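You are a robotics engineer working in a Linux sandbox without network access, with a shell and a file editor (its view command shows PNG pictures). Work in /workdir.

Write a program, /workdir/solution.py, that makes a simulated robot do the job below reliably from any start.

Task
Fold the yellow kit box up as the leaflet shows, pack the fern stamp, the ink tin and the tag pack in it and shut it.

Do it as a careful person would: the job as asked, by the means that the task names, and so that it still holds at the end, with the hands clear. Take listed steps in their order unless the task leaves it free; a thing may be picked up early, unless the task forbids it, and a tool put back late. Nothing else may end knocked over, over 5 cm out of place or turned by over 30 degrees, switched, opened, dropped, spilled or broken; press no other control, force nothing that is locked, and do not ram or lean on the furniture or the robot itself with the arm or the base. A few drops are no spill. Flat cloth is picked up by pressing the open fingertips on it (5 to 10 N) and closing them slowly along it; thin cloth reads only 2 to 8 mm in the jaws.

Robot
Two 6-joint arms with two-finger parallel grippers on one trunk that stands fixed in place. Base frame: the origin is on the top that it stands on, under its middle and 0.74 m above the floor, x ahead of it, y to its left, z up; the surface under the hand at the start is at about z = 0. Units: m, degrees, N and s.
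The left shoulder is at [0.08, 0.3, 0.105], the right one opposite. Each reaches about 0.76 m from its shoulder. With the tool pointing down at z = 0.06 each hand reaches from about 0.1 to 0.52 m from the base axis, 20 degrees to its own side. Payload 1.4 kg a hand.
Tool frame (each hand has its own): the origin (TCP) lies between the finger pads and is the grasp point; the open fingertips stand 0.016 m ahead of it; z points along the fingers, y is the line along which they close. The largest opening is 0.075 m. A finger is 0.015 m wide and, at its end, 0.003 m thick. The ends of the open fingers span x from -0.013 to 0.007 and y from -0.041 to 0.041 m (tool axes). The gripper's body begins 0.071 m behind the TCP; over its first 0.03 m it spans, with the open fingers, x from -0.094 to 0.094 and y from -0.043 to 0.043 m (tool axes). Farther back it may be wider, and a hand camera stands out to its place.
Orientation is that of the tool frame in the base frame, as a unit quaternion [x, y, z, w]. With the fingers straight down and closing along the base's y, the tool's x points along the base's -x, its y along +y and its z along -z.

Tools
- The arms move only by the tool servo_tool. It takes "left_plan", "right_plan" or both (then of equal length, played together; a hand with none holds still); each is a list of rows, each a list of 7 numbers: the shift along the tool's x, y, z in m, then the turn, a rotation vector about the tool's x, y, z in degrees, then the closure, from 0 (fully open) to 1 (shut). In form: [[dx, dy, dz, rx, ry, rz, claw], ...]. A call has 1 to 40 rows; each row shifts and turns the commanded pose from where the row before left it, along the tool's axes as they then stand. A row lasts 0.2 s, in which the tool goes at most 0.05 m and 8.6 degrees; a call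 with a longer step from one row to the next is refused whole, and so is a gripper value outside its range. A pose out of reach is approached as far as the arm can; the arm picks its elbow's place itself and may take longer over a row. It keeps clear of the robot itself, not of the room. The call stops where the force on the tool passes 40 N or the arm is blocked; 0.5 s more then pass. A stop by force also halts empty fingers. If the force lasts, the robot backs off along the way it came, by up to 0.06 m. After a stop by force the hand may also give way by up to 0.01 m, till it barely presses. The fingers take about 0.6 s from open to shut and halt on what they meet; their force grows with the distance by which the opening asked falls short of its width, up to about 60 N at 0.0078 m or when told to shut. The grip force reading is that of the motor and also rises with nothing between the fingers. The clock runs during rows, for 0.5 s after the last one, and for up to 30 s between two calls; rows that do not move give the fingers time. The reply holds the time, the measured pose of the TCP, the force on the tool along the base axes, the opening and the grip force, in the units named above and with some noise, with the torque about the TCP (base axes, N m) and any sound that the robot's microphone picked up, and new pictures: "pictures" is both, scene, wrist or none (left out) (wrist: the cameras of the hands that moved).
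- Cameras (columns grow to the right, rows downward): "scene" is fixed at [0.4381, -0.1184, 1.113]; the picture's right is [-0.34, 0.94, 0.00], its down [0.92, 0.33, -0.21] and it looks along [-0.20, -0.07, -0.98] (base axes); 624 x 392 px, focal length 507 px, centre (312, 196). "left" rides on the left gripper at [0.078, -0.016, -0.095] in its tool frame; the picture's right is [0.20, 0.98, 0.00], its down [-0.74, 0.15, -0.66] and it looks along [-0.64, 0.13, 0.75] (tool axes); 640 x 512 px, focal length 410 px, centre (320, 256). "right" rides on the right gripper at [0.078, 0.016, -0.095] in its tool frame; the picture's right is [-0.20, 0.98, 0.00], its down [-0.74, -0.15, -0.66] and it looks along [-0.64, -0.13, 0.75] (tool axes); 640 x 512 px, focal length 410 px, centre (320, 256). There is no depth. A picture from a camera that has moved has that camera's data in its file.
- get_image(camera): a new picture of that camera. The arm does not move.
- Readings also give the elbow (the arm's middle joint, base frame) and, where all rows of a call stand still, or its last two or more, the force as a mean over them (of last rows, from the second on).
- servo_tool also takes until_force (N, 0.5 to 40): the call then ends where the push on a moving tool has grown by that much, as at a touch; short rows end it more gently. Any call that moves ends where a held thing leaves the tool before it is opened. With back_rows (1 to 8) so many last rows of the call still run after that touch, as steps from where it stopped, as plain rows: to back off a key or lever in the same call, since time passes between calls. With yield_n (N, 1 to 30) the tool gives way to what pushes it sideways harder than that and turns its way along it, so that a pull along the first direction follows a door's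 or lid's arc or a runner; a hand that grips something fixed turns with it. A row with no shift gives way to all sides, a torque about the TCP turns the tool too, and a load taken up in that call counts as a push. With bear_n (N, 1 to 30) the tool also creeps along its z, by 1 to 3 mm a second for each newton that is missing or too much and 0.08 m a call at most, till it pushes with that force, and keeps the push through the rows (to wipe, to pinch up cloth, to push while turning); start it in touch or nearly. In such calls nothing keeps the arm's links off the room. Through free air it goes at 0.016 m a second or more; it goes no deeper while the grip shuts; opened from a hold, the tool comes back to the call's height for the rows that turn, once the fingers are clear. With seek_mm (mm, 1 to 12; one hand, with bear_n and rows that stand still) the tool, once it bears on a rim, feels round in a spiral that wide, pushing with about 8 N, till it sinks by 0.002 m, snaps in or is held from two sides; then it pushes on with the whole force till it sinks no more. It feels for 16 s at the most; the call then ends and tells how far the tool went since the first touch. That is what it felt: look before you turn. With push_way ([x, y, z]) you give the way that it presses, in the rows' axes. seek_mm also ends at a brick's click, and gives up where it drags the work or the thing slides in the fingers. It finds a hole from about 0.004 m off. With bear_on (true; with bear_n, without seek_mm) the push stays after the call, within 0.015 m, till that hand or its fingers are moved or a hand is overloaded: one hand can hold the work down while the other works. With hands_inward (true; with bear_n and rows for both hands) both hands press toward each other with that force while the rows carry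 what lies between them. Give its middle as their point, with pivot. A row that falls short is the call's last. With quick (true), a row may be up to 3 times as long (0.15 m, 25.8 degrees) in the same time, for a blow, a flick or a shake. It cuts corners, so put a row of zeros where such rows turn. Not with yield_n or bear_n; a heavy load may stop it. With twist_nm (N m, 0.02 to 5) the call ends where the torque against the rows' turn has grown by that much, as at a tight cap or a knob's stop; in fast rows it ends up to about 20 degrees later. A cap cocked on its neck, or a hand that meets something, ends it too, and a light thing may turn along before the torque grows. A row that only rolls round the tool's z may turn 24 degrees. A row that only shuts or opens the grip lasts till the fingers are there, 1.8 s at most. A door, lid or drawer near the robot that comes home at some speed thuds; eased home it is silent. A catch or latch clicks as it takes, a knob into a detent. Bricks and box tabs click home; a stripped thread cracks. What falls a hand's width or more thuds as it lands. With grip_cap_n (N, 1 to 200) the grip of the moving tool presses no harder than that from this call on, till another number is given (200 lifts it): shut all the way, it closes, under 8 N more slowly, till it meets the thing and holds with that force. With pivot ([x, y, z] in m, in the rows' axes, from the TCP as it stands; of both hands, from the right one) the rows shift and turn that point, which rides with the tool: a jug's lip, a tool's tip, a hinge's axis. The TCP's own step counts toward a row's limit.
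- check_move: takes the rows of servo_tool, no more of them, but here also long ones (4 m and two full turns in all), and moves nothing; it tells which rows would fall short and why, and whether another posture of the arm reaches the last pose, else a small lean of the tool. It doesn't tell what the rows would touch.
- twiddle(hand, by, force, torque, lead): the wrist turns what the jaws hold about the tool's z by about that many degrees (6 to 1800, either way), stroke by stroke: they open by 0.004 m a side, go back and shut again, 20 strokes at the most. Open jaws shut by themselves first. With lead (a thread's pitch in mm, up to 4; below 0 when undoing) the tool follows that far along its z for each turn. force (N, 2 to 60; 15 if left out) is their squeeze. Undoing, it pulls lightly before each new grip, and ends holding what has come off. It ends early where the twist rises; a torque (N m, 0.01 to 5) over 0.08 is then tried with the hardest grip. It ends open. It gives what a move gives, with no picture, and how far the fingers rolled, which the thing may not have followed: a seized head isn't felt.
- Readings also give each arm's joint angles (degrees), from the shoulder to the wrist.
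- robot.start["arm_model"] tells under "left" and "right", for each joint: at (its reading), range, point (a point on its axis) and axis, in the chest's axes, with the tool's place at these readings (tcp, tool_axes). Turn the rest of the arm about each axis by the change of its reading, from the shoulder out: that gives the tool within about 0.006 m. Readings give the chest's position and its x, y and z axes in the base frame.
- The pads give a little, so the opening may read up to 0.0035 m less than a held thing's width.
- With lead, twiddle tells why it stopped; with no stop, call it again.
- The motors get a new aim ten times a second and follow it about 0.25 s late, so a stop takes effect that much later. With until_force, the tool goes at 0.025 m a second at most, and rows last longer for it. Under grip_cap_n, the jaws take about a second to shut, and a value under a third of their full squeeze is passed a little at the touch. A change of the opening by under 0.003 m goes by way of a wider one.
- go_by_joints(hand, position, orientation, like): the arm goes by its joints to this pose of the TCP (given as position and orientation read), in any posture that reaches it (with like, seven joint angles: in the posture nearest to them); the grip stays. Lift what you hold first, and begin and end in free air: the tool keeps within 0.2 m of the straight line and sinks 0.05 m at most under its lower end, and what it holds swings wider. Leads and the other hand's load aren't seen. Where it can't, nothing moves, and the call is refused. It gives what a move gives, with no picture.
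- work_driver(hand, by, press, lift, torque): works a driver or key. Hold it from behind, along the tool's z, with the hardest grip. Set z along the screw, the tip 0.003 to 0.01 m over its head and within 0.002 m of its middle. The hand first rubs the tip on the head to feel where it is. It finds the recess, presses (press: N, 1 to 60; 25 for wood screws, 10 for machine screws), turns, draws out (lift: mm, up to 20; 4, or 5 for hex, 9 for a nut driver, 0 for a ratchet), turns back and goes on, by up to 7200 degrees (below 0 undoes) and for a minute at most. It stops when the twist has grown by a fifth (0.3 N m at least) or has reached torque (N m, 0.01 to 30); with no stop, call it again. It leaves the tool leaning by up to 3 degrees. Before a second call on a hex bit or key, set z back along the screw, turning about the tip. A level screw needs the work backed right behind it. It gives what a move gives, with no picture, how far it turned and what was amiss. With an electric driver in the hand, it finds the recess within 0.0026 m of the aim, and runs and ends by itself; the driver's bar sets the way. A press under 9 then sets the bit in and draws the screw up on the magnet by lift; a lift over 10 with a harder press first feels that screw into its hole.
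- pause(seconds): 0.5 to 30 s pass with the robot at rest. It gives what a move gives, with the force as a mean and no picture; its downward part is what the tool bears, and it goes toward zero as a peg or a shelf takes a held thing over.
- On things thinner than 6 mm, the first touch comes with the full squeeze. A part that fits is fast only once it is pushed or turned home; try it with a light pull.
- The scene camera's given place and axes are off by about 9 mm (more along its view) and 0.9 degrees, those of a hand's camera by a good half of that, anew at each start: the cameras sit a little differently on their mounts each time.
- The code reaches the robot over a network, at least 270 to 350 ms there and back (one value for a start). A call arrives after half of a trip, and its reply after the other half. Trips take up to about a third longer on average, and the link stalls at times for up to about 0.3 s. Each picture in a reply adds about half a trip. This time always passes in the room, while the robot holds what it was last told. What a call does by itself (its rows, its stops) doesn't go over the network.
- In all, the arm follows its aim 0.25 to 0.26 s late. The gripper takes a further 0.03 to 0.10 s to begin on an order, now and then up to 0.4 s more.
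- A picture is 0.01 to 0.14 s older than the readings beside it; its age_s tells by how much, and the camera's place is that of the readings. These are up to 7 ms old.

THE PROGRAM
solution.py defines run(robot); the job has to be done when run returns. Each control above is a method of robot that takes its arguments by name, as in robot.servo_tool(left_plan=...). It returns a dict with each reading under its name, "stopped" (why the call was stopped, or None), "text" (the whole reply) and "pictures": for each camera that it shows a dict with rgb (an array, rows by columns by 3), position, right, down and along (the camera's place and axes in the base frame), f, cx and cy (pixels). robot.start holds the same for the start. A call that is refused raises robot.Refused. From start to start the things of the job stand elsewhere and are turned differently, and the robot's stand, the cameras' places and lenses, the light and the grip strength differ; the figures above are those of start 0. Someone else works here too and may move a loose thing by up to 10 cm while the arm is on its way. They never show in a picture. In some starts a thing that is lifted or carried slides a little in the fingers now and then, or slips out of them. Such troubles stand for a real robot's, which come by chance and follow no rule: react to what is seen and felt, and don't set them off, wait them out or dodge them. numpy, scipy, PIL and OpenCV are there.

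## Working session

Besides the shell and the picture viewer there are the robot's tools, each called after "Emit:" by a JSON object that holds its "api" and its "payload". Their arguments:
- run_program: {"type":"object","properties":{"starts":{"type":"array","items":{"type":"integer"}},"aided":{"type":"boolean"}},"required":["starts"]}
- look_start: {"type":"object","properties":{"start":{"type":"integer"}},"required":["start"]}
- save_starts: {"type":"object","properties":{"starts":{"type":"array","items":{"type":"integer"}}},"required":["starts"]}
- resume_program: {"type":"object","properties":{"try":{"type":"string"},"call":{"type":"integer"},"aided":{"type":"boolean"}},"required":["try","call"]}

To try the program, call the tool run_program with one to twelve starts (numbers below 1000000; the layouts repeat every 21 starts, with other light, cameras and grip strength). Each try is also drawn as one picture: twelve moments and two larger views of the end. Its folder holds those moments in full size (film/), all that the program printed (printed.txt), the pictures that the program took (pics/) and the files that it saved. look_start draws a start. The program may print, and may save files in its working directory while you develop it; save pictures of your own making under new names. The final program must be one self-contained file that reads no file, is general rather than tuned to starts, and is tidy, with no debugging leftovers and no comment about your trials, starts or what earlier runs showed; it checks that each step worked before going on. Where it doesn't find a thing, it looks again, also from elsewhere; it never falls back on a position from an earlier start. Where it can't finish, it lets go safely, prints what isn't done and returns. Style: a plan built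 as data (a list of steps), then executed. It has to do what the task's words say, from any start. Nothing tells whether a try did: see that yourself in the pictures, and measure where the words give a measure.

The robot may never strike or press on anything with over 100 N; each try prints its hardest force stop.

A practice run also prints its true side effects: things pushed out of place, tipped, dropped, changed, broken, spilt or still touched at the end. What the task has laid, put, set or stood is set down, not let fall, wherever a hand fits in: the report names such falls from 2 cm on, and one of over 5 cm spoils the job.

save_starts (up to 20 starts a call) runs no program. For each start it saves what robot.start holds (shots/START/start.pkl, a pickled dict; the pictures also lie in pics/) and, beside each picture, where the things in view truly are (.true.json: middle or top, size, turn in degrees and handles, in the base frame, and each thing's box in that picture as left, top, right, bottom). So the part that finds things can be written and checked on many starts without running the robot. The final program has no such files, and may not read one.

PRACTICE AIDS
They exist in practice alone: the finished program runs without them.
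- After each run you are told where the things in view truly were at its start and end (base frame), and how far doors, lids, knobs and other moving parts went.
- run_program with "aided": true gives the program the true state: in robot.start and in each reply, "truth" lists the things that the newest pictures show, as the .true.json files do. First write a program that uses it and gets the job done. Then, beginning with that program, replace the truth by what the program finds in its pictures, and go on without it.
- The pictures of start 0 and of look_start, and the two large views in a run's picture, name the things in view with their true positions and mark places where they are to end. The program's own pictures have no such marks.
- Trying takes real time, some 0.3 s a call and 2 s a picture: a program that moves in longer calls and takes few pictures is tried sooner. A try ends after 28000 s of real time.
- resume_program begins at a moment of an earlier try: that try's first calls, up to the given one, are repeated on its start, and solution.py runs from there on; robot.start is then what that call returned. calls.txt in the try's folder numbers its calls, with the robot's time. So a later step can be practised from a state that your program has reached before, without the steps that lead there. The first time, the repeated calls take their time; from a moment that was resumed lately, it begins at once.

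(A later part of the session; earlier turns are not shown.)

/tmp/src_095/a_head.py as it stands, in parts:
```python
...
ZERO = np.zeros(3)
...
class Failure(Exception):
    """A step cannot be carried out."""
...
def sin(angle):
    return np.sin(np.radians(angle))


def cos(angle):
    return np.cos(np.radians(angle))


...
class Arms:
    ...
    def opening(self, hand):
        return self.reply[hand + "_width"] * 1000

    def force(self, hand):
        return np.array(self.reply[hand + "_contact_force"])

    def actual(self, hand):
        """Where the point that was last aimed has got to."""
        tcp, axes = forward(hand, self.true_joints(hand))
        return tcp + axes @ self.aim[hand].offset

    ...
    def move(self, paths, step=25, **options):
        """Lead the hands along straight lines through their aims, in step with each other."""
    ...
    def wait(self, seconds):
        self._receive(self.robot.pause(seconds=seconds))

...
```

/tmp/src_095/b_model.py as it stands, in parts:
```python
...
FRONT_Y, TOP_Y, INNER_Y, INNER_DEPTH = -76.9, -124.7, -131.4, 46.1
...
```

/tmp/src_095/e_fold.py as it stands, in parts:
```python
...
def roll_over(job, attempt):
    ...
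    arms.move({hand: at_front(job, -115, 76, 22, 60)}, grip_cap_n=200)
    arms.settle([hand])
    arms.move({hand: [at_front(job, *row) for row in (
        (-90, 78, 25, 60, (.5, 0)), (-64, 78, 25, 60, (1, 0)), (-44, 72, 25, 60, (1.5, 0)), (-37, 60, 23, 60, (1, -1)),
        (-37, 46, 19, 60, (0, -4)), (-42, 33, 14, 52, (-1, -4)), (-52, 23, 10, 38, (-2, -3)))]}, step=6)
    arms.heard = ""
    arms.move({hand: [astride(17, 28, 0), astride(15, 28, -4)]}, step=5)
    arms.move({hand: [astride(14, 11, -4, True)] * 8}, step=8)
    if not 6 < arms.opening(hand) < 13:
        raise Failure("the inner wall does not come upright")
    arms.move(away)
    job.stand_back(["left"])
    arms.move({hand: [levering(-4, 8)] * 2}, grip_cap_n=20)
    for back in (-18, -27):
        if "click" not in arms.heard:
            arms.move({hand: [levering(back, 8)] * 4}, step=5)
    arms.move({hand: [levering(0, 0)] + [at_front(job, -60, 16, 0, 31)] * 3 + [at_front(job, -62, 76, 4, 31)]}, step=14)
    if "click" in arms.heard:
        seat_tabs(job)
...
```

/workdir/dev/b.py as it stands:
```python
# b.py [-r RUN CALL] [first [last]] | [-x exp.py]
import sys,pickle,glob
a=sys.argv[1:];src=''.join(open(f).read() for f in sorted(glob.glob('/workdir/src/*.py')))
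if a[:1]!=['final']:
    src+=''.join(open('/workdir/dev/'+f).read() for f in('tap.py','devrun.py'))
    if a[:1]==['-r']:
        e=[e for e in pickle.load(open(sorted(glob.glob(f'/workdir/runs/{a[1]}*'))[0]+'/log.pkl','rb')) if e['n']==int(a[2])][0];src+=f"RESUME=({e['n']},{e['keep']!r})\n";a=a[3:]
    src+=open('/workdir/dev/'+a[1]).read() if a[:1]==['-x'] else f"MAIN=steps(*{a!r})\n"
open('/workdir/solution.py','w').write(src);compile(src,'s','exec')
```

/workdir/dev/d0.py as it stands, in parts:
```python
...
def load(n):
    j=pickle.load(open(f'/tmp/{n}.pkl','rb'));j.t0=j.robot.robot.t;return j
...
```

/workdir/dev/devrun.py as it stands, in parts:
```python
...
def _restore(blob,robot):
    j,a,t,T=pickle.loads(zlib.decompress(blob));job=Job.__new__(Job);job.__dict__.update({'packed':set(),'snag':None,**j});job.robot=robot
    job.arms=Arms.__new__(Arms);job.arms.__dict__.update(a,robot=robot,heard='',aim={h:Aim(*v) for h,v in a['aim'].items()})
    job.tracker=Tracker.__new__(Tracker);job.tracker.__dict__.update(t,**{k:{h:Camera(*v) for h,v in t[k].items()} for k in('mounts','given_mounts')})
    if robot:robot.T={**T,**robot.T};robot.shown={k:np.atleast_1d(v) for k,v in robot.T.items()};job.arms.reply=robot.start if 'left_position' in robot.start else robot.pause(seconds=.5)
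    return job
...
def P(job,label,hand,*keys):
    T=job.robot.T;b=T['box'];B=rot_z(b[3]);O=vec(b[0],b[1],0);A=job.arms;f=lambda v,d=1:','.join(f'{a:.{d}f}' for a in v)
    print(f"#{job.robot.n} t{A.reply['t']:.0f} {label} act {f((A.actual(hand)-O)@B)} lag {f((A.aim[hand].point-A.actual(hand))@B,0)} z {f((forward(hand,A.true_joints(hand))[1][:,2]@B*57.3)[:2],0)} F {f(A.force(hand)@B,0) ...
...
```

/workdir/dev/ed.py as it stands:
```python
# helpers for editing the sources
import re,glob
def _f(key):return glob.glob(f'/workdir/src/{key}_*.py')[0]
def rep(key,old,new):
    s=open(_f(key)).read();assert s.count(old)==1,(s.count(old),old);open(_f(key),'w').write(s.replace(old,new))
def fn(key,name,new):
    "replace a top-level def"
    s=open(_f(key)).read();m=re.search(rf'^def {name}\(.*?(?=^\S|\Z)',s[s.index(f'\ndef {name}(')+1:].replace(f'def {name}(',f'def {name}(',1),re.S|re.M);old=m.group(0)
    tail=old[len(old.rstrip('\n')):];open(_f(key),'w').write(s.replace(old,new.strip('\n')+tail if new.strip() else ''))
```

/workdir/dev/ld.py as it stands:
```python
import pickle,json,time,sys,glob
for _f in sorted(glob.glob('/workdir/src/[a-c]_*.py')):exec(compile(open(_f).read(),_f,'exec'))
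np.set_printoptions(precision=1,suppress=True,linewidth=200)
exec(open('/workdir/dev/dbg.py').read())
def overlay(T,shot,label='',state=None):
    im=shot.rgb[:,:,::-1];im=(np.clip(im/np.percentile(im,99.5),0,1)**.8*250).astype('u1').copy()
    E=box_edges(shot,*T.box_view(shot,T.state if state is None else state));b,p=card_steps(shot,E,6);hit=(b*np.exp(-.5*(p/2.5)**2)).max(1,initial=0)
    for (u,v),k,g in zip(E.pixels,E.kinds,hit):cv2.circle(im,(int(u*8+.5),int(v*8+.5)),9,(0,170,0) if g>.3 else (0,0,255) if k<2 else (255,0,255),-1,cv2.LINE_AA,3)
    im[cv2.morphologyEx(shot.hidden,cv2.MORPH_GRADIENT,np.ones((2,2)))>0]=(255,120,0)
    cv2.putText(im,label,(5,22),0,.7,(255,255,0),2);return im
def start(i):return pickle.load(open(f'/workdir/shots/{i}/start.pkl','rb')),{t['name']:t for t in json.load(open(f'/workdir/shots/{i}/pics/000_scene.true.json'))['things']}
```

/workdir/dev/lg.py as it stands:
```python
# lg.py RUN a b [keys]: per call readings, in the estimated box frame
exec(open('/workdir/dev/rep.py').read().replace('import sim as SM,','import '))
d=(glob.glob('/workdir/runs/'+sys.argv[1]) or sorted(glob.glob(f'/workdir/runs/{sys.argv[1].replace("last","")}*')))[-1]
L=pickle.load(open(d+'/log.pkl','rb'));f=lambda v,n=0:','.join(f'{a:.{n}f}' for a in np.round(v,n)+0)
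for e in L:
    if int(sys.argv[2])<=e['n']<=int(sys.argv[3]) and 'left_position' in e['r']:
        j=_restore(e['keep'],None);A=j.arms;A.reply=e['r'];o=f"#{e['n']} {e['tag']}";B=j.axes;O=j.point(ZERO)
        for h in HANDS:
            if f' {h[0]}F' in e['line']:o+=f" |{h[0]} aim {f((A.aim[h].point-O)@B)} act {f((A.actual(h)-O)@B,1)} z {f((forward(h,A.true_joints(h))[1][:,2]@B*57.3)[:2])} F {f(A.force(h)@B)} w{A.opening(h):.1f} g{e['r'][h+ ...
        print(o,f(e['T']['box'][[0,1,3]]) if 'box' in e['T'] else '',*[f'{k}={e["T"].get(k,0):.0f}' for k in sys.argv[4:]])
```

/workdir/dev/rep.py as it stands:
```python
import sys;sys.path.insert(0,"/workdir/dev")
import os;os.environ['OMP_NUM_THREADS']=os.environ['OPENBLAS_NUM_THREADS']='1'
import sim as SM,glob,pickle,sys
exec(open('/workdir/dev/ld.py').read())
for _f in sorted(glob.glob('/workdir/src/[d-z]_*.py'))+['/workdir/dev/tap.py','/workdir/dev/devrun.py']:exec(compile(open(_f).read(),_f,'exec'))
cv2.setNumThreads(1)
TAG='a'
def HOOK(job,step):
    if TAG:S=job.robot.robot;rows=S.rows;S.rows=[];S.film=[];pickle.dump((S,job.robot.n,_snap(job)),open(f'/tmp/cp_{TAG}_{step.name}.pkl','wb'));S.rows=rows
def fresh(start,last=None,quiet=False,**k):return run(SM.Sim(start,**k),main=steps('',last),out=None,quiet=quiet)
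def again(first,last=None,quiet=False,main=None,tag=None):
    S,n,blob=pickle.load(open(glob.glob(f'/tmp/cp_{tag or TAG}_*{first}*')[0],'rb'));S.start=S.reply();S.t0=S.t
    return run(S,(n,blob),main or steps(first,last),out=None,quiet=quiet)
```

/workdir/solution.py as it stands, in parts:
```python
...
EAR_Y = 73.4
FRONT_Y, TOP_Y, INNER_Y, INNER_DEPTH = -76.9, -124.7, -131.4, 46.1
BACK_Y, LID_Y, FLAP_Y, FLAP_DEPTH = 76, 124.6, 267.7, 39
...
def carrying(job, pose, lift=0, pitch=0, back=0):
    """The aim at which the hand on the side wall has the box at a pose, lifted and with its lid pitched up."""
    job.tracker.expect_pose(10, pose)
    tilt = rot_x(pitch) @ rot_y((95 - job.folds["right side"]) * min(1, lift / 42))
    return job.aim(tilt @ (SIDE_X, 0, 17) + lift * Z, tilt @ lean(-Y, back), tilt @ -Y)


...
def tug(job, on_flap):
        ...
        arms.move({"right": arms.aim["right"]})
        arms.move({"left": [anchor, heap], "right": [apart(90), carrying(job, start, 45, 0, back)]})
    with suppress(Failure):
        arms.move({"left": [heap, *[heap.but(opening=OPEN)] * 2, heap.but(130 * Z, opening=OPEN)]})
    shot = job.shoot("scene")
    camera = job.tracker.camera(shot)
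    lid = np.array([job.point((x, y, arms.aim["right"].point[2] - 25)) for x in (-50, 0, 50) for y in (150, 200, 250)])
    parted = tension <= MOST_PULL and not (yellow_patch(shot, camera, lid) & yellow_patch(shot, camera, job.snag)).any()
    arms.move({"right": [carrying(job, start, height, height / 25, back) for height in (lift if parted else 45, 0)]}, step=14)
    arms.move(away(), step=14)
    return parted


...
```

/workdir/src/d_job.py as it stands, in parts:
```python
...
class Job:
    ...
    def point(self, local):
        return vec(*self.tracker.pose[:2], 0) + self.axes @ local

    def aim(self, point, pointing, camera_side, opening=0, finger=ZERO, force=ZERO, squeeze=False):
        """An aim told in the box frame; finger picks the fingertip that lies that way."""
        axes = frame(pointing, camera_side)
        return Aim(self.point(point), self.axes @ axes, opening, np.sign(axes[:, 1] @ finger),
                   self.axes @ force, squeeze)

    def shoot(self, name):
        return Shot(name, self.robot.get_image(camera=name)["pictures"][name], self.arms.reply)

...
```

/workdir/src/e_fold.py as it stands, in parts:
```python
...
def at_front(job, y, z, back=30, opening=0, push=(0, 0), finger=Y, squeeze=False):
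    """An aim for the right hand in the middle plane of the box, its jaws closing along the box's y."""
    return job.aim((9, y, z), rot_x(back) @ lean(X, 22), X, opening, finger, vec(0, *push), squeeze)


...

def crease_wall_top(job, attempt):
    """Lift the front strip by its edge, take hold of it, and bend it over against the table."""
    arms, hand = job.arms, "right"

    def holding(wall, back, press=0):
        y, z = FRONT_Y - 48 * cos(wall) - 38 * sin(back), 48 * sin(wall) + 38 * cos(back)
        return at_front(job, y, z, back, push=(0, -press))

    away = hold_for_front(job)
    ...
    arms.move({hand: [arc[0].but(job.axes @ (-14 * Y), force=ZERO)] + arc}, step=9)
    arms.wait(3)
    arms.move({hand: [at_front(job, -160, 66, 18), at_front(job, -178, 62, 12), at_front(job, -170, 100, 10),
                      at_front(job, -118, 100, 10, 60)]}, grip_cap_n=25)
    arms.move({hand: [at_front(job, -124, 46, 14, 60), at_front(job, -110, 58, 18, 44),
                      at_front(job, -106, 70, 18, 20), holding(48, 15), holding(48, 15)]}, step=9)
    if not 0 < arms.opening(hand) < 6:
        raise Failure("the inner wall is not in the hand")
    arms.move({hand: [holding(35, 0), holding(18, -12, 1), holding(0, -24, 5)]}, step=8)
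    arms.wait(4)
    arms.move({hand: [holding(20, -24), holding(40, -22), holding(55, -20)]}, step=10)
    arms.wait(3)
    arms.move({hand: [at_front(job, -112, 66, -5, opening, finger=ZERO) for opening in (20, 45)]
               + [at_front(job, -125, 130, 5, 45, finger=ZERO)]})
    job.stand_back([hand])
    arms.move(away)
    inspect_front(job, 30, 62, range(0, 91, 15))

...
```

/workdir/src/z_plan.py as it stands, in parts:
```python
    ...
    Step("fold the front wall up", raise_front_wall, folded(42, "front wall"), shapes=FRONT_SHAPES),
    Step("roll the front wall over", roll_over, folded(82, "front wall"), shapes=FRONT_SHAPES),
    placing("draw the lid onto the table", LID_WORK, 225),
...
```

```bash
cd /workdir && cat > /tmp/r9.py <<'E'
exec(open('/workdir/dev/rep.py').read().replace('import sim as SM,','import '))
import glob,os
f=lambda v,n=0:','.join(f'{a:.{n}f}' for a in np.round(v,n)+0)
for d in sorted(glob.glob('/workdir/runs/09[245]*')):
    if not os.path.exists(d+'/log.pkl') or 'roll the front' not in open(d+'/out.txt').read():continue
    o='';T=None
    for e in pickle.load(open(d+'/log.pkl','rb')):
        if e['tag']=='crease_wall_top' and 'left_position' in e['r']:
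            j=_restore(e['keep'],None);A=j.arms;A.reply=e['r'];B=j.axes;O=j.point(ZERO);a=(A.aim['right'].point-O)@B
            if 0.5<A.opening('right')<7 and ' rF' in e['line']:o+=f" |{e['n']} {f(((A.actual('right')-O)@B-a)[1:])} F{f((A.force('right')@B)[1:],1)}"+(f" {f([e['T'][k] for k in('FW','WT','IW')])}" if 'WT' in e['T'] else '')
    print(d[14:].replace('_start','_'),o)
E
python3 /tmp/r9.py | cut -c1-170; python3 dev/lg.py 095_start48 223 238 | cut -c1-150
```

```text
092_21  |222 0,-2 F-0.4,-0.1 46,21,7 |223 -3,-1 F-0.2,3.0 0,102,12 |225 -5,-5 F-1.2,-3.6 48,61,2
092_22  |253 -3,-6 F-1.6,0.3 38,33,5 |254 -2,-1 F-1.8,4.5 0,103,11 |256 -5,-6 F-1.5,-3.3 46,64,2
092_23  |234 -1,-5 F0.9,-0.3 41,26,7 |235 -1,-1 F-1.3,5.6 0,101,12 |237 -4,-4 F-1.4,-4.1 47,61,2
092_24  |231 -3,-4 F-1.1,0.0 38,30,7 |232 0,1 F-1.4,6.4 0,102,12 |234 -5,-4 F-1.1,-3.4 45,64,2
092_25  |217 -1,-4 F-1.1,0.4 44,22,9 |218 -2,-2 F-2.4,4.8 1,101,12 |220 -4,-5 F-1.7,-3.6 49,60,2
092_27  |249 -5,-6 F-2.8,0.9 35,35,6 |250 -2,0 F-1.2,4.9 0,102,12 |252 -7,-7 F-1.7,-3.5 43,66,2
092_28  |217 -1,-4 F-0.3,-0.1 44,23,7 |218 -4,-1 F-0.9,3.3 2,101,12 |220 -6,-5 F-0.8,-3.8 48,61,2
092_33  |278 0,-5 F-0.2,-0.3 44,21,10 |279 -3,-2 F0.0,2.9 1,99,14 |281 -5,-7 F-1.5,-4.7 48,59,3
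092_35  |209 -4,-4 F-0.4,0.0 40,28,7 |210 -3,-1 F-1.1,4.2 0,102,12 |212 -6,-6 F-1.5,-4.4 46,63,2
092_40  |211 0,-2 F1.2,-0.1 47,17,10 |212 -4,-1 F-1.0,3.0 1,92,22 |214 -5,-4 F-0.9,-4.4 48,54,9
094_28  |209 -2,-4 F-0.3,0.3 42,26,6 |210 -4,0 F-1.5,3.1 2,101,12 |212 -6,-5 F-1.6,-3.4 49,61,2
094_31  |257 1,-8 F0.1,-0.3 46,21,7 |258 -5,-2 F-1.7,3.8 6,97,12 |260 -5,-8 F-2.5,-3.9 52,58,2
094_32  |259 -2,-3 F0.1,-0.2 40,29,6 |260 -2,0 F-1.3,5.7 0,102,12 |262 -6,-6 F-1.6,-1.7 44,65,2
094_34  |215 -1,-2 F0.1,-0.6 47,17,10 |216 -3,-1 F-2.5,3.7 0,92,22 |218 -5,-3 F-1.2,-4.4 50,53,8
094_35  |226 -5,-4 F0.2,0.4 37,33,5 |227 -3,0 F-0.5,5.0 0,102,12 |229 -7,-5 F-2.4,-2.5 45,64,2
094_37  |239 -6,-3 F-0.5,-0.6 33,39,6 |240 0,4 F0.5,7.7 0,102,12 |242 -6,-3 F-1.8,-3.4 40,69,2
095_41  |219 -3,-5 F-1.8,-0.3 |220 -2,-1 F-0.3,5.0 |222 -6,-6 F-0.7,-3.7
095_42  |231 -5,-5 F0.0,-1.2 |232 -3,1 F0.4,4.8 |234 -7,-5 F-1.3,-4.1
095_43  |254 -2,-2 F0.3,-0.5 |255 -2,-2 F-2.2,3.8 |257 -5,-6 F-1.7,-3.7
095_44  |251 -2,-4 F-1.1,0.2 |252 -3,-1 F-1.3,3.7 |254 -6,-5 F-1.3,-1.4
095_45  |239 0,-3 F-1.2,0.7 |240 -1,-1 F-0.7,4.1 |242 -4,-5 F-1.3,-2.6
095_46  |263 -2,-4 F-0.9,0.3 |264 -2,-1 F-1.6,4.6 |266 -5,-5 F-0.7,-2.5
095_48  |231 1,3 F0.4,-0.3 |232 -6,6 F-2.6,2.5 |234 -3,2 F-1.4,-2.7
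095_49  |224 3,3 F0.7,-4.2 |225 -2,8 F-1.6,3.6 |227 0,1 F-0.2,-4.5
095_51  |296 -3,-5 F0.0,0.4 |297 -3,-1 F-1.2,5.1 |299 -6,-6 F-2.9,-3.3
095_52  |223 0,0 F0.1,-0.5 |224 0,4 F-2.0,4.1 |226 0,0 F-1.9,-4.6
#224 lift_edge |r aim 0,-188,10 act -6.2,-188.8,13.9 z -1,0 F 0,0,0 w0.0 g43 
#225 settle |r aim 0,-188,10 act 1.0,-188.1,7.5 z 0,0 F 0,0,0 w0.0 g42 
#226 settle |r aim 0,-188,10 act 1.2,-188.0,7.8 z 0,0 F -1,0,0 w0.0 g42 
#227 settle |r aim 0,-188,10 act 2.2,-187.6,8.0 z 0,0 F -1,0,0 w0.0 g42 
#228 crease_wall_top |r aim 9,-111,73 act 5.3,-113.3,78.8 z -23,23 F 1,-3,-1 w0.0 g42 
#229 crease_wall_top 
#230 crease_wall_top |r aim 9,-118,100 act 11.1,-117.0,102.2 z -22,9 F 1,-1,-1 w60.0 g0 
#231 crease_wall_top |r aim 9,-119,72 act 10.3,-117.7,75.0 z -21,14 F 0,0,0 w2.3 g55 
#232 crease_wall_top |r aim 9,-109,35 act 11.3,-115.2,40.6 z -21,-23 F 2,-3,2 w2.3 g29 
#233 crease_wall_top 
#234 crease_wall_top |r aim 9,-91,75 act 11.4,-94.2,77.1 z -21,-19 F 1,-1,-3 w2.3 g29 
#235 crease_wall_top 
#236 crease_wall_top |r aim 9,-125,130 act 7.0,-124.5,135.9 z -22,5 F 0,1,0 w45.2 g0 
#237 stand_back |r aim 141,-98,150 act 139.5,-98.4,154.5 z -6,11 F 0,0,0 w0.3 g0 
#238 crease_wall_top |l aim -76,50,79 act -76.5,52.6,74.8 z 31,-14 F 0,0,0 w0.0 g37 
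```

```bash
cd /workdir && python3 dev/lg.py 085_start17 276 281 FW WT IW | cut -c1-220; cp /tmp/src_095/e_fold.py src/e_fold.py && python3 - <<'E'
exec(open('dev/ed.py').read())
rep('e','''    def holding(wall, back, press=0):
        y, z = FRONT_Y - 48 * cos(wall) - 38 * sin(back), 48 * sin(wall) + 38 * cos(back)
        return at_front(job, y, z, back, push=(0, -press))
''','''    def holding(wall, back, thrust=0, press=0):
        """A thrust along the front wall makes the lower of the two creases give."""
        y, z = FRONT_Y - 48 * cos(wall) - 38 * sin(back), 48 * sin(wall) + 38 * cos(back)
        return at_front(job, y, z, back, push=(thrust * cos(wall), -thrust * sin(wall) - press))
''')
rep('e','''    arms.move({hand: [holding(35, 0), holding(18, -12, 1), holding(0, -24, 5)]}, step=8)
''','''    arms.move({hand: [holding(50, 13, 5), holding(54, -4, 6), holding(48, -20, 5), holding(24, -24, 3, 1),
                      holding(0, -24, 1, 5)]}, step=8)
''')
rep('e','''    if not 6 < arms.opening(hand) < 13:
        raise Failure("the inner wall does not come upright")
''','''    if not 6 < arms.opening(hand) < 13 or arms.actual(hand)[2] > 30:
        arms.move({hand: [at_front(job, -52, 40, 4, 45)] * 2 + [at_front(job, -52, 110, 10, 60)]}, step=12)
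        raise Failure("the inner wall does not come upright")
''')
E
cat > dev/e25.py <<'E'
def MAIN(job):
    arms,hand=job.arms,'right';K='FW WT IW'.split()
    def holding(wall, back, thrust=0, press=0):
        y, z = FRONT_Y - 48 * cos(wall) - 38 * sin(back), 48 * sin(wall) + 38 * cos(back)
        return at_front(job, y, z, back, push=(thrust * cos(wall), -thrust * sin(wall) - press))
    job.shoot('scene');job.shoot('right');P(job,'',hand,*K)
    arms.move({hand: [holding(50, 13, 5), holding(54, -4, 6), holding(48, -20, 5)]}, step=8);P(job,'',hand,*K)
    arms.move({hand: [holding(24, -24, 3, 1),holding(0, -24, 1, 5)]}, step=8);P(job,'',hand,*K)
    arms.wait(4)
    arms.move({hand: [holding(20, -24), holding(40, -22), holding(55, -20)]}, step=10);P(job,'',hand,*K)
E
python3 dev/b.py -r 095_start48 231 -x e25.py
```

```text
#276 roll_over |l aim -34,33,3 act -35.6,33.2,2.9 z 31,-13 F 0,0,22 w0.0 g42 |r aim 9,-82,15 act 1.7,-69.9,23.5 z -23,-1 F 1,0,3 w29.6 g1 339,-65,-90 FW=88 WT=98 IW=49
#277 roll_over |r aim 9,-82,14 act 1.1,-70.7,25.5 z -23,-1 F 0,2,3 w8.4 g53 339,-65,-90 FW=90 WT=70 IW=110
#278 roll_over |l aim -72,49,79 act -73.0,49.0,72.2 z 30,-14 F 1,2,0 w0.0 g43 339,-65,-90 FW=90 WT=70 IW=110
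#279 stand_back |l aim -200,-60,150 act -199.1,-59.3,148.9 z 6,9 F 1,1,1 w0.0 g43 339,-65,-90 FW=90 WT=70 IW=111
#280 roll_over |r aim 9,-72,16 act 1.5,-60.8,24.7 z -23,-1 F 0,1,11 w8.7 g20 339,-65,-90 FW=90 WT=70 IW=110
#281 roll_over |r aim 9,-72,16 act 3.0,-59.3,21.1 z -22,-14 F 1,-2,7 w14.1 g23 339,-65,-90 FW=90 WT=80 IW=100
```

Emit:
{"api": "resume_program", "payload": {"try": "095_start48", "call": 231, "aided": true}}

```text
start 48: the program ran to its end; ended at 507 s after 6 calls; force stops 0; side effects: kit box is still touched; kit box inner is still touched; picture: runs/098_start48/film.png
truly, at the start (base frame, m): yellow kit box middle [0.281, -0.19, 0.002], turned 10.0 degrees; fern stamp middle [0.337, -0.471, 0.015], turned 87.0 degrees; yellow kit box inside top [0.28, -0.188, 0.003], turned 10.0 degrees; ink tin middle [0.249, -0.465, 0.015], turned 87.0 degrees; tag pack middle [0.161, -0.46, 0.015], turned 87.0 degrees; folded teal t-shirt middle [0.075, -0.675, 0.031], turned 91.0 degrees; orange t-shirt middle [0.325, -0.644, 0.032], its own corners (two of the hem, then the upper outer ends) [[0.293, -0.622, 0.001], [0.293, -0.642, 0.003], [0.341, -0.734, 0.001], [0.261, -0.582, 0.006]], the middle of its top edge [0.436, -0.61, 0.004], 21% lying open; yellow t-shirt middle [0.3, 0.184, 0.032], its own corners (two of the hem, then the upper outer ends) [[0.332, 0.162, 0.001], [0.332, 0.182, 0.003], [0.284, 0.274, 0.001], [0.364, 0.122, 0.006]], the middle of its top edge [0.189, 0.15, 0.004], 21% lying open; goods board middle [0.249, -0.465, 0.003], turned 87.0 degrees; baren knob middle [0.205, -0.83, 0.017], turned -90.0 degrees; yellow kit box lid flap middle [0.23, 0.093, 0.003], turned to 0.0 degrees (shut 90.0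, open 0.0); yellow kit box right lid wing middle [0.344, 0.024, 0.002], turned to -0.0 degrees (shut 90.0, open 0.0); baren cover middle [0.175, -0.935, 0.011], turned 90.0 degrees; yellow kit box inner wall middle [0.308, -0.342, 0.002], turned to 0.0 degrees (shut 90.0, open 0.0); yellow kit box left front ear middle [0.19, -0.31, 0.002], turned to -0.0 degrees (shut 90.0, open 0.0); yellow kit box lid middle [0.246, 0.004, 0.002], turned to 0.4 degrees (shut 90.0, open 0.0)
truly, at the end (base frame, m): yellow kit box middle [0.327, -0.067, 0.002], turned -91.0 degrees; fern stamp middle [0.339, -0.492, 0.015], turned 88.0 degrees; yellow kit box inside top [0.329, -0.067, 0.003], turned -91.0 degrees; ink tin middle [0.251, -0.488, 0.015], turned 88.0 degrees; tag pack middle [0.163, -0.485, 0.015], turned 87.0 degrees; yellow kit box inner wall middle [0.231, -0.065, 0.068], turned to 1.5 degrees (shut 90.0, open 0.0); yellow kit box wall top middle [0.222, -0.065, 0.043], turned to 57.0 degrees (shut 90.0, open 0.0); yellow kit box left side middle [0.329, 0.025, 0.025], turned to 76.6 degrees (shut 90.0, open 0.0); yellow kit box front wall middle [0.235, -0.065, 0.021], turned to 51.4 degrees (shut 90.0, open 0.0); yellow kit box right front ear middle [0.252, -0.127, 0.03], turned to 88.4 degrees (shut 90.0, open 0.0); yellow kit box back wall middle [0.428, -0.069, 0.002], turned to 0.4 degrees (shut 90.0, open 0.0); yellow kit box left front ear middle [0.255, -0.002, 0.032], turned to 90.4 degrees (shut 90.0, open 0.0); yellow kit box right back ear middle [0.399, -0.132, 0.029], turned to 90.0 degrees (shut 90.0, open 0.0); yellow kit box right side middle [0.325, -0.157, 0.025], turned to 81.3 degrees (shut 90.0, open 0.0); yellow kit box lid middle [0.523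, -0.071, 0.001], turned to -0.5 degrees (shut 90.0, open 0.0); yellow kit box left lid wing middle [0.528, 0.029, 0.001], turned to 0.3 degrees (shut 90.0, open 0.0)
truly, parts that move: yellow kit box lid flap turns from 90 (shut) to 0 (open) degrees: 0 at the start, 0 to 0 on the way, 0 at the end; yellow kit box right lid wing turns from 90 (shut) to 0 (open) degrees: -0 at the start, -0 to -0 on the way, 0 at the end; yellow kit box inner wall turns from 90 (shut) to 0 (open) degrees: 0 at the start, -0.3 to 14.2 on the way, 1.5 at the end; yellow kit box left front ear turns from 90 (shut) to 0 (open) degrees: -0 at the start, -69.6 to 155.7 on the way, 90.4 at the end; yellow kit box lid turns from 90 (shut) to 0 (open) degrees: 0.4 at the start, -0.5 to 0.4 on the way, -0.5 at the end; yellow kit box wall top turns from 90 (shut) to 0 (open) degrees: 0 at the start, 0 to 99.8 on the way, 57 at the end; yellow kit box back wall turns from 90 (shut) to 0 (open) degrees: 0.1 at the start, -1.6 to 0.4 on the way, 0.4 at the end; yellow kit box left side turns from 90 (shut) to 0 (open) degrees: 0 at the start, 0 to 158.3 on the way, 76.6 at the end
```

```bash
cd /workdir && cut -c1-190 runs/098_start48/out.txt
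```

```text
#233 t494  act 7.2,-120.4,75.0 lag -1,-1,-3 z -21,14 F -0,1,1 w2.3 g55 box 327,-67,-91 FW=49.7 WT=13.9 IW=10.3
#234 MAIN t498 rF-3,-2,6 w2  FW=63 IW=14 WT=30  
#234 t498  act 7.8,-89.3,80.4 lag -2,-9,-9 z -22,-16 F 2,-3,6 w2.3 g29 box 327,-67,-91 FW=63.1 WT=29.6 IW=14.2
#235 MAIN t500 rF-1,-2,4 w2  FW=5 IW=11 WT=98  
#235 t500  act 7.3,-112.5,40.0 lag -1,0,-5 z -22,-22 F 2,-1,4 w2.3 g29 box 327,-67,-91 FW=4.6 WT=97.9 IW=11.4
#236 MAIN t505  IW=10 WT=100  
#237 MAIN t507 rF0,-1,-4 w2  FW=51 IW=2 WT=57  
#237 t507  act 7.6,-95.1,75.3 lag -2,1,-0 z -21,-19 F 1,-0,-4 w2.3 g29 box 327,-67,-91 FW=51.4 WT=57.0 IW=1.5
== @237 end t=507.2
```

```bash
cd /workdir && python3 dev/b.py final && wc -l solution.py && python3 - <<'E'
import ast,re,collections,builtins,symtable
s=open('solution.py').read();t=ast.parse(s)
w=collections.Counter(re.findall(r'\w+',s))
names=[n.name for n in ast.walk(t) if isinstance(n,(ast.FunctionDef,ast.ClassDef))]+[x.id for n in t.body if isinstance(n,ast.Assign) for x in ast.walk(n.targets[0]) if isinstance(x,ast.Name)]+[(a.asname or a.name) for n in t.body if isinstance(n,(ast.Import,ast.ImportFrom)) for a in n.names]
print('unused',[n for n in names if w[n]<2])
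print('long',[(i+1,len(l)) for i,l in enumerate(s.split('\n')) if len(l)>122])
g={};exec(compile(s,'s','exec'),g)
def walk(tb):
    for y in tb.get_symbols():
        if y.is_global() and y.is_referenced() and y.get_name() not in g and not hasattr(builtins,y.get_name()):print('undefined',y.get_name())
    for c in tb.get_children():walk(c)
walk(symtable.symtable(s,'s','exec'))
for f in ast.walk(t):
    if isinstance(f,ast.FunctionDef):
        st={n.id for n in ast.walk(f) if isinstance(n,ast.Name) and isinstance(n.ctx,ast.Store)};ld={n.id for n in ast.walk(f) if isinstance(n,ast.Name) and isinstance(n.ctx,ast.Load)}
        if st-ld-{'_'}:print('unused local',f.name,st-ld)
E
grep -n -i "truth\|open(\|pickle\|debug\|todo\|trial\|print(\|layout\|start [0-9]" solution.py; sed -n 1,28p solution.py; rm -rf /tmp/src_099; cp -r src /tmp/src_099
```

```text
2053 solution.py
unused ['run', 'INNER_DEPTH']
long [(1242, 126)]
undefined a
undefined b
undefined name
undefined panel
2039:            print(f"{step.name}: {mishap}")
2043:                print(f"{step.name}: {worse}")
2052:            print("Not done:", "; ".join(step.name for step in PLAN[number:]))
"""Fold the kit box, pack the three goods into it and shut it.

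Lengths are in mm, angles in degrees and forces in N.  The box frame lies in the
middle of the box's base, with x toward its right side, y toward the lid and z up.
"""
import re
from contextlib import suppress
from functools import partial
from typing import NamedTuple

import cv2
import numpy as np
from scipy.spatial.transform import Rotation

X, Y, Z = np.eye(3)
ZERO = np.zeros(3)
HANDS = ("left", "right")
SIDE = {"left": 1, "right": -1}
OTHER = {"left": "right", "right": "left"}


class Failure(Exception):
    """A step cannot be carried out."""


# ---------------------------------------------------------------- geometry

def sin(angle):
```

```bash
cd /workdir && sed -n 1242p solution.py; grep -n "^[A-Z_]* = .* for \(a\|name\|panel\)\|^ .* for name, panel" solution.py | cut -c1-110; python3 - <<'E'
exec(open('dev/ed.py').read())
rep('b','FRONT_Y, TOP_Y, INNER_Y, INNER_DEPTH = -76.9, -124.7, -131.4, 46.1','FRONT_Y, TOP_Y, INNER_Y = -76.9, -124.7, -131.4')
rep('d','''    arms.move({"right": [carrying(job, start, height, height / 25, back) for height in (lift if parted else 45, 0)]}, step=14)
''','''    heights = lift if parted else 45, 0
    arms.move({"right": [carrying(job, start, height, height / 25, back) for height in heights]}, step=14)
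''')
E
python3 dev/b.py final; grep -c INNER_DEPTH solution.py; python3 -c "import solution;print(len(solution.PLAN))"; rm -rf /tmp/src_099; cp -r src /tmp/src_099; cp solution.py /tmp/solution_099.py; md5sum solution.py
```

```text
    arms.move({"right": [carrying(job, start, height, height / 25, back) for height in (lift if parted else 45, 0)]}, step=14)
365:SLOTS = [[(a, -73), (a, -67.5), (b, -67.5), (b, -73)] for a, b in ((29, 66), (-66, -29))]
406:FOLDS = [name for name in PANELS if name not in ("base", "wall top")]   # the inner wall's fold includes t
414:    for name, panel in PANELS.items():
452:RIMS = {name: rim_samples(name) for name in PANELS}
453:HULLS = {name: hull_planes(panel.outline) for name, panel in PANELS.items()}
1280:FRONT_SHAPES = [{"front wall": a, "inner wall": b} for a in range(0, 71, 10) for b in range(0, 151, 15)]
0
24
e64aee2bee1c07da9d2cb67835f3f665  solution.py
```

Emit:
{"api": "run_program", "payload": {"starts": [53,54,55,56,57,58,59,60,61,62,63,64], "aided": false}}

```text
start 53: the program ran to its end; ended at 1316 s after 644 calls; force stops 0; side effects: none; picture: runs/099_start53/film.png
truly, at the start (base frame, m): yellow kit box middle [0.251, -0.191, 0.002], turned -23.0 degrees; fern stamp middle [0.327, -0.436, 0.015], turned 90.0 degrees; yellow kit box inside top [0.252, -0.19, 0.003], turned -23.0 degrees; ink tin middle [0.239, -0.437, 0.015], turned 90.0 degrees; tag pack middle [0.151, -0.437, 0.015], turned 90.0 degrees; orange t-shirt middle [0.271, -0.604, 0.03], its own corners (two of the hem, then the upper outer ends) [[0.243, -0.572, 0.001], [0.243, -0.592, 0.003], [0.29, -0.685, 0.001], [0.211, -0.532, 0.006]], the middle of its top edge [0.385, -0.558, 0.007], 21% lying open; baren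 knob middle [0.155, -0.78, 0.017], turned -90.0 degrees; yellow t-shirt middle [0.25, 0.234, 0.032], its own corners (two of the hem, then the upper outer ends) [[0.282, 0.212, 0.001], [0.282, 0.232, 0.003], [0.234, 0.324, 0.001], [0.314, 0.172, 0.006]], the middle of its top edge [0.139, 0.2, 0.004], 21% lying open; folded teal t-shirt middle [0.025, -0.625, 0.031], turned 91.0 degrees; folded teal t-shirt middle [0.015, -0.629, 0.01], turned 89.0 degrees; goods board middle [0.239, -0.437, 0.003], turned 90.0 degrees; yellow kit box lid flap middle [0.364, 0.073, 0.002], turned to 0.0 degrees (shut 90.0, open 0.0); yellow kit box inner wall middle [0.19, -0.334, 0.002], turned to 0.0 degrees (shut 90.0, open 0.0); yellow kit box left lid wing middle [0.237, 0.032, 0.002], turned to 0.0 degrees (shut 90.0, open 0.0); yellow kit box lid middle [0.328, -0.011, 0.002], turned to 0.0 degrees (shut 90.0, open 0.0); yellow kit box wall top middle [0.201, -0.309, 0.002], turned to -0.0 degrees (shut 90.0, open 0.0)
truly, at the end (base frame, m): yellow kit box middle [0.292, -0.051, 0.002], turned -86.0 degrees; yellow kit box inside top [0.293, -0.051, 0.003], turned -86.0 degrees; yellow t-shirt middle [0.25, 0.234, 0.032], its own corners (two of the hem, then the upper outer ends) [[0.282, 0.212, 0.001], [0.282, 0.232, 0.003], [0.234, 0.324, 0.001], [0.314, 0.172, 0.006]], the middle of its top edge [0.139, 0.2, 0.004], 21% lying open; yellow kit box wall top middle [0.218, -0.057, 0.05], turned to 89.2 degrees (shut 90.0, open 0.0); yellow kit box right side middle [0.297, -0.137, 0.026], turned to 90.9 degrees (shut 90.0, open 0.0); yellow kit box right lid wing middle [0.3, -0.134, 0.028], turned to 87.9 degrees (shut 90.0, open 0.0); yellow kit box front wall middle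 [0.215, -0.057, 0.026], turned to 89.4 degrees (shut 90.0, open 0.0); yellow kit box left side middle [0.286, 0.034, 0.026], turned to 91.1 degrees (shut 90.0, open 0.0); yellow kit box inner wall middle [0.222, -0.056, 0.026], turned to 89.9 degrees (shut 90.0, open 0.0); yellow kit box left lid wing middle [0.288, 0.031, 0.028], turned to 88.0 degrees (shut 90.0, open 0.0); yellow kit box lid flap middle [0.229, -0.056, 0.023], turned to 97.6 degrees (shut 90.0, open 0.0); yellow kit box lid middle [0.296, -0.051, 0.046], turned to 92.5 degrees (shut 90.0, open 0.0); yellow kit box left front ear middle [0.214, 0.0, 0.025], turned to 89.6 degrees (shut 90.0, open 0.0); yellow kit box back wall middle [0.368, -0.046, 0.026], turned to 90.3 degrees (shut 90.0, open 0.0); goods board middle [0.239, -0.437, 0.003], turned 90.0 degrees; orange t-shirt middle [0.271, -0.604, 0.03], its own corners (two of the hem, then the upper outer ends) [[0.243, -0.572, 0.001], [0.243, -0.592, 0.003], [0.29, -0.685, 0.001], [0.211, -0.532, 0.006]], the middle of its top edge [0.385, -0.558, 0.007], 21% lying open
truly, parts that move: yellow kit box lid flap turns from 90 (shut) to 0 (open) degrees: 0 at the start, 0 to 165.8 on the way, 97.6 at the end; yellow kit box inner wall turns from 90 (shut) to 0 (open) degrees: 0 at the start, -0.5 to 112.8 on the way, 89.9 at the end; yellow kit box left lid wing turns from 90 (shut) to 0 (open) degrees: 0 at the start, 0 to 119.3 on the way, 88 at the end; yellow kit box lid turns from 90 (shut) to 0 (open) degrees: 0 at the start, -1.3 to 92.5 on the way, 92.5 at the end; yellow kit box wall top turns from 90 (shut) to 0 (open) degrees: -0 at the start, -0 to 104.9 on the way, 89.2 at the end; yellow kit box right front ear turns from 90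 (shut) to 0 (open) degrees: -0 at the start, -71.5 to 157.4 on the way, 89.6 at the end; yellow kit box left side turns from 90 (shut) to 0 (open) degrees: 0 at the start, 0 to 158.3 on the way, 91.1 at the end; yellow kit box back wall turns from 90 (shut) to 0 (open) degrees: -0 at the start, -1.5 to 90.6 on the way, 90.3 at the end
fold the back wall up: the box is not where it was
pack the fern stamp: it is not in the hand

start 54: the program ran to its end; ended at 1435 s after 657 calls; force stops 0; side effects: none; picture: runs/099_start54/film.png
truly, at the start (base frame, m): yellow kit box middle [0.163, -0.112, 0.002], turned -1.0 degrees; fern stamp middle [0.371, -0.436, 0.015], turned 90.0 degrees; yellow kit box inside top [0.163, -0.11, 0.003], turned -1.0 degrees; ink tin middle [0.283, -0.436, 0.015], turned 90.0 degrees; tag pack middle [0.195, -0.435, 0.015], turned 90.0 degrees; orange t-shirt middle [0.272, -0.6, 0.03], its own corners (two of the hem, then the upper outer ends) [[0.243, -0.572, 0.001], [0.243, -0.592, 0.003], [0.291, -0.685, 0.001], [0.211, -0.532, 0.006]], the middle of its top edge [0.385, -0.558, 0.006], 21% lying open; yellow t-shirt middle [0.25, 0.234, 0.032], its own corners (two of the hem, then the upper outer ends) [[0.282, 0.212, 0.001], [0.282, 0.232, 0.003], [0.234, 0.324, 0.001], [0.314, 0.172, 0.006]], the middle of its top edge [0.138, 0.2, 0.004], 21% lying open; folded teal t-shirt middle [0.025, -0.625, 0.031], turned 91.0 degrees; baren knob middle [0.155, -0.78, 0.017], turned -90.0 degrees; goods board middle [0.283, -0.436, 0.003], turned 90.0 degrees; yellow kit box right lid wing middle [0.265, 0.086, 0.002], turned to -0.0 degrees (shut 90.0, open 0.0); yellow kit box lid flap middle [0.166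, 0.175, 0.003], turned to 0.0 degrees (shut 90.0, open 0.0); baren cover middle [0.125, -0.885, 0.011], turned 90.0 degrees; yellow kit box lid middle [0.165, 0.084, 0.002], turned to 0.4 degrees (shut 90.0, open 0.0); yellow kit box right back ear middle [0.274, -0.013, 0.002], turned to -0.0 degrees (shut 90.0, open 0.0); yellow kit box inner wall middle [0.161, -0.267, 0.002], turned to 0.0 degrees (shut 90.0, open 0.0)
truly, at the end (base frame, m): yellow kit box middle [0.3, -0.069, 0.002], turned -85.0 degrees; yellow kit box inside top [0.301, -0.068, 0.003], turned -85.0 degrees; yellow kit box wall top middle [0.226, -0.075, 0.05], turned to 89.1 degrees (shut 90.0, open 0.0); yellow kit box right side middle [0.307, -0.155, 0.026], turned to 90.2 degrees (shut 90.0, open 0.0); yellow kit box right lid wing middle [0.309, -0.151, 0.028], turned to 87.8 degrees (shut 90.0, open 0.0); yellow kit box left side middle [0.292, 0.018, 0.026], turned to 89.5 degrees (shut 90.0, open 0.0); yellow kit box left lid wing middle [0.295, 0.014, 0.028], turned to 87.8 degrees (shut 90.0, open 0.0); yellow t-shirt middle [0.252, 0.269, 0.029], its own corners (two of the hem, then the upper outer ends) [[0.284, 0.215, 0.001], [0.28, 0.234, 0.001], [0.221, 0.304, 0.001], [0.293, 0.234, 0.031]], the middle of its top edge [0.249, 0.22, 0.026], 20% lying open; yellow kit box front wall middle [0.223, -0.075, 0.026], turned to 89.4 degrees (shut 90.0, open 0.0); yellow kit box lid flap middle [0.236, -0.074, 0.023], turned to 96.0 degrees (shut 90.0, open 0.0); yellow kit box left front ear middle [0.222, -0.018, 0.026], turned to 89.6 degrees (shut 90.0, open 0.0); yellow kit box lid middle [0.304, -0.068, 0.046], turned to 92.3 degrees (shut 90.0, open 0.0); yellow kit box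 back wall middle [0.376, -0.062, 0.026], turned to 90.4 degrees (shut 90.0, open 0.0); goods board middle [0.282, -0.436, 0.003], turned 90.0 degrees; orange t-shirt middle [0.272, -0.6, 0.03], its own corners (two of the hem, then the upper outer ends) [[0.243, -0.572, 0.001], [0.243, -0.592, 0.003], [0.291, -0.685, 0.001], [0.211, -0.532, 0.006]], the middle of its top edge [0.385, -0.558, 0.006], 21% lying open; box leaflet middle [-0.197, 0.049, 0.133], turned 88.0 degrees
truly, parts that move: yellow kit box right lid wing turns from 90 (shut) to 0 (open) degrees: -0 at the start, -0 to 120.3 on the way, 87.8 at the end; yellow kit box lid flap turns from 90 (shut) to 0 (open) degrees: 0 at the start, 0 to 163.2 on the way, 96 at the end; yellow kit box lid turns from 90 (shut) to 0 (open) degrees: 0.4 at the start, -1.6 to 92.3 on the way, 92.3 at the end; yellow kit box right back ear turns from 90 (shut) to 0 (open) degrees: -0 at the start, -47.6 to 157.2 on the way, 91 at the end; yellow kit box inner wall turns from 90 (shut) to 0 (open) degrees: 0 at the start, -0.4 to 112.5 on the way, 90 at the end; yellow kit box back wall turns from 90 (shut) to 0 (open) degrees: 0.2 at the start, -2.6 to 90.6 on the way, 90.4 at the end; yellow kit box right side turns from 90 (shut) to 0 (open) degrees: -0 at the start, -0 to 152.1 on the way, 90.2 at the end; yellow kit box left back ear turns from 90 (shut) to 0 (open) degrees: -0 at the start, -34.9 to 159.4 on the way, 91.5 at the end

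start 55: the program ran to its end; ended at 1226 s after 588 calls; force stops 0; side effects: none; picture: runs/099_start55/film.png
truly, at the start (base frame, m): yellow kit box middle [0.237, -0.19, 0.002], turned -14.0 degrees; fern stamp middle [0.335, -0.438, 0.015], turned 88.0 degrees; yellow kit box inside top [0.237, -0.188, 0.003], turned -14.0 degrees; ink tin middle [0.247, -0.435, 0.015], turned 88.0 degrees; tag pack middle [0.159, -0.432, 0.015], turned 88.0 degrees; orange t-shirt middle [0.273, -0.598, 0.031], its own corners (two of the hem, then the upper outer ends) [[0.243, -0.572, 0.001], [0.243, -0.592, 0.003], [0.291, -0.685, 0.001], [0.211, -0.532, 0.006]], the middle of its top edge [0.386, -0.559, 0.005], 21% lying open; yellow t-shirt middle [0.25, 0.234, 0.032], its own corners (two of the hem, then the upper outer ends) [[0.282, 0.212, 0.001], [0.282, 0.232, 0.003], [0.234, 0.324, 0.001], [0.314, 0.172, 0.006]], the middle of its top edge [0.139, 0.2, 0.004], 21% lying open; folded teal t-shirt middle [0.025, -0.625, 0.031], turned 91.0 degrees; baren knob middle [0.155, -0.78, 0.017], turned -90.0 degrees; folded teal t-shirt middle [0.015, -0.629, 0.01], turned 89.0 degrees; goods board middle [0.247, -0.435, 0.003], turned 88.0 degrees; yellow kit box lid flap middle [0.309, 0.088, 0.002], turned to 0.0 degrees (shut 90.0, open 0.0); yellow kit box inner wall middle [0.198, -0.34, 0.002], turned to 0.0 degrees (shut 90.0, open 0.0); yellow kit box wall top middle [0.205, -0.314, 0.002], turned to -0.0 degrees (shut 90.0, open 0.0); yellow kit box lid middle [0.286, 0.0, 0.002], turned to 0.0 degrees (shut 90.0, open 0.0); yellow kit box right lid wing middle [0.384, -0.022, 0.002], turned to 0.0 degrees (shut 90.0, open 0.0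)
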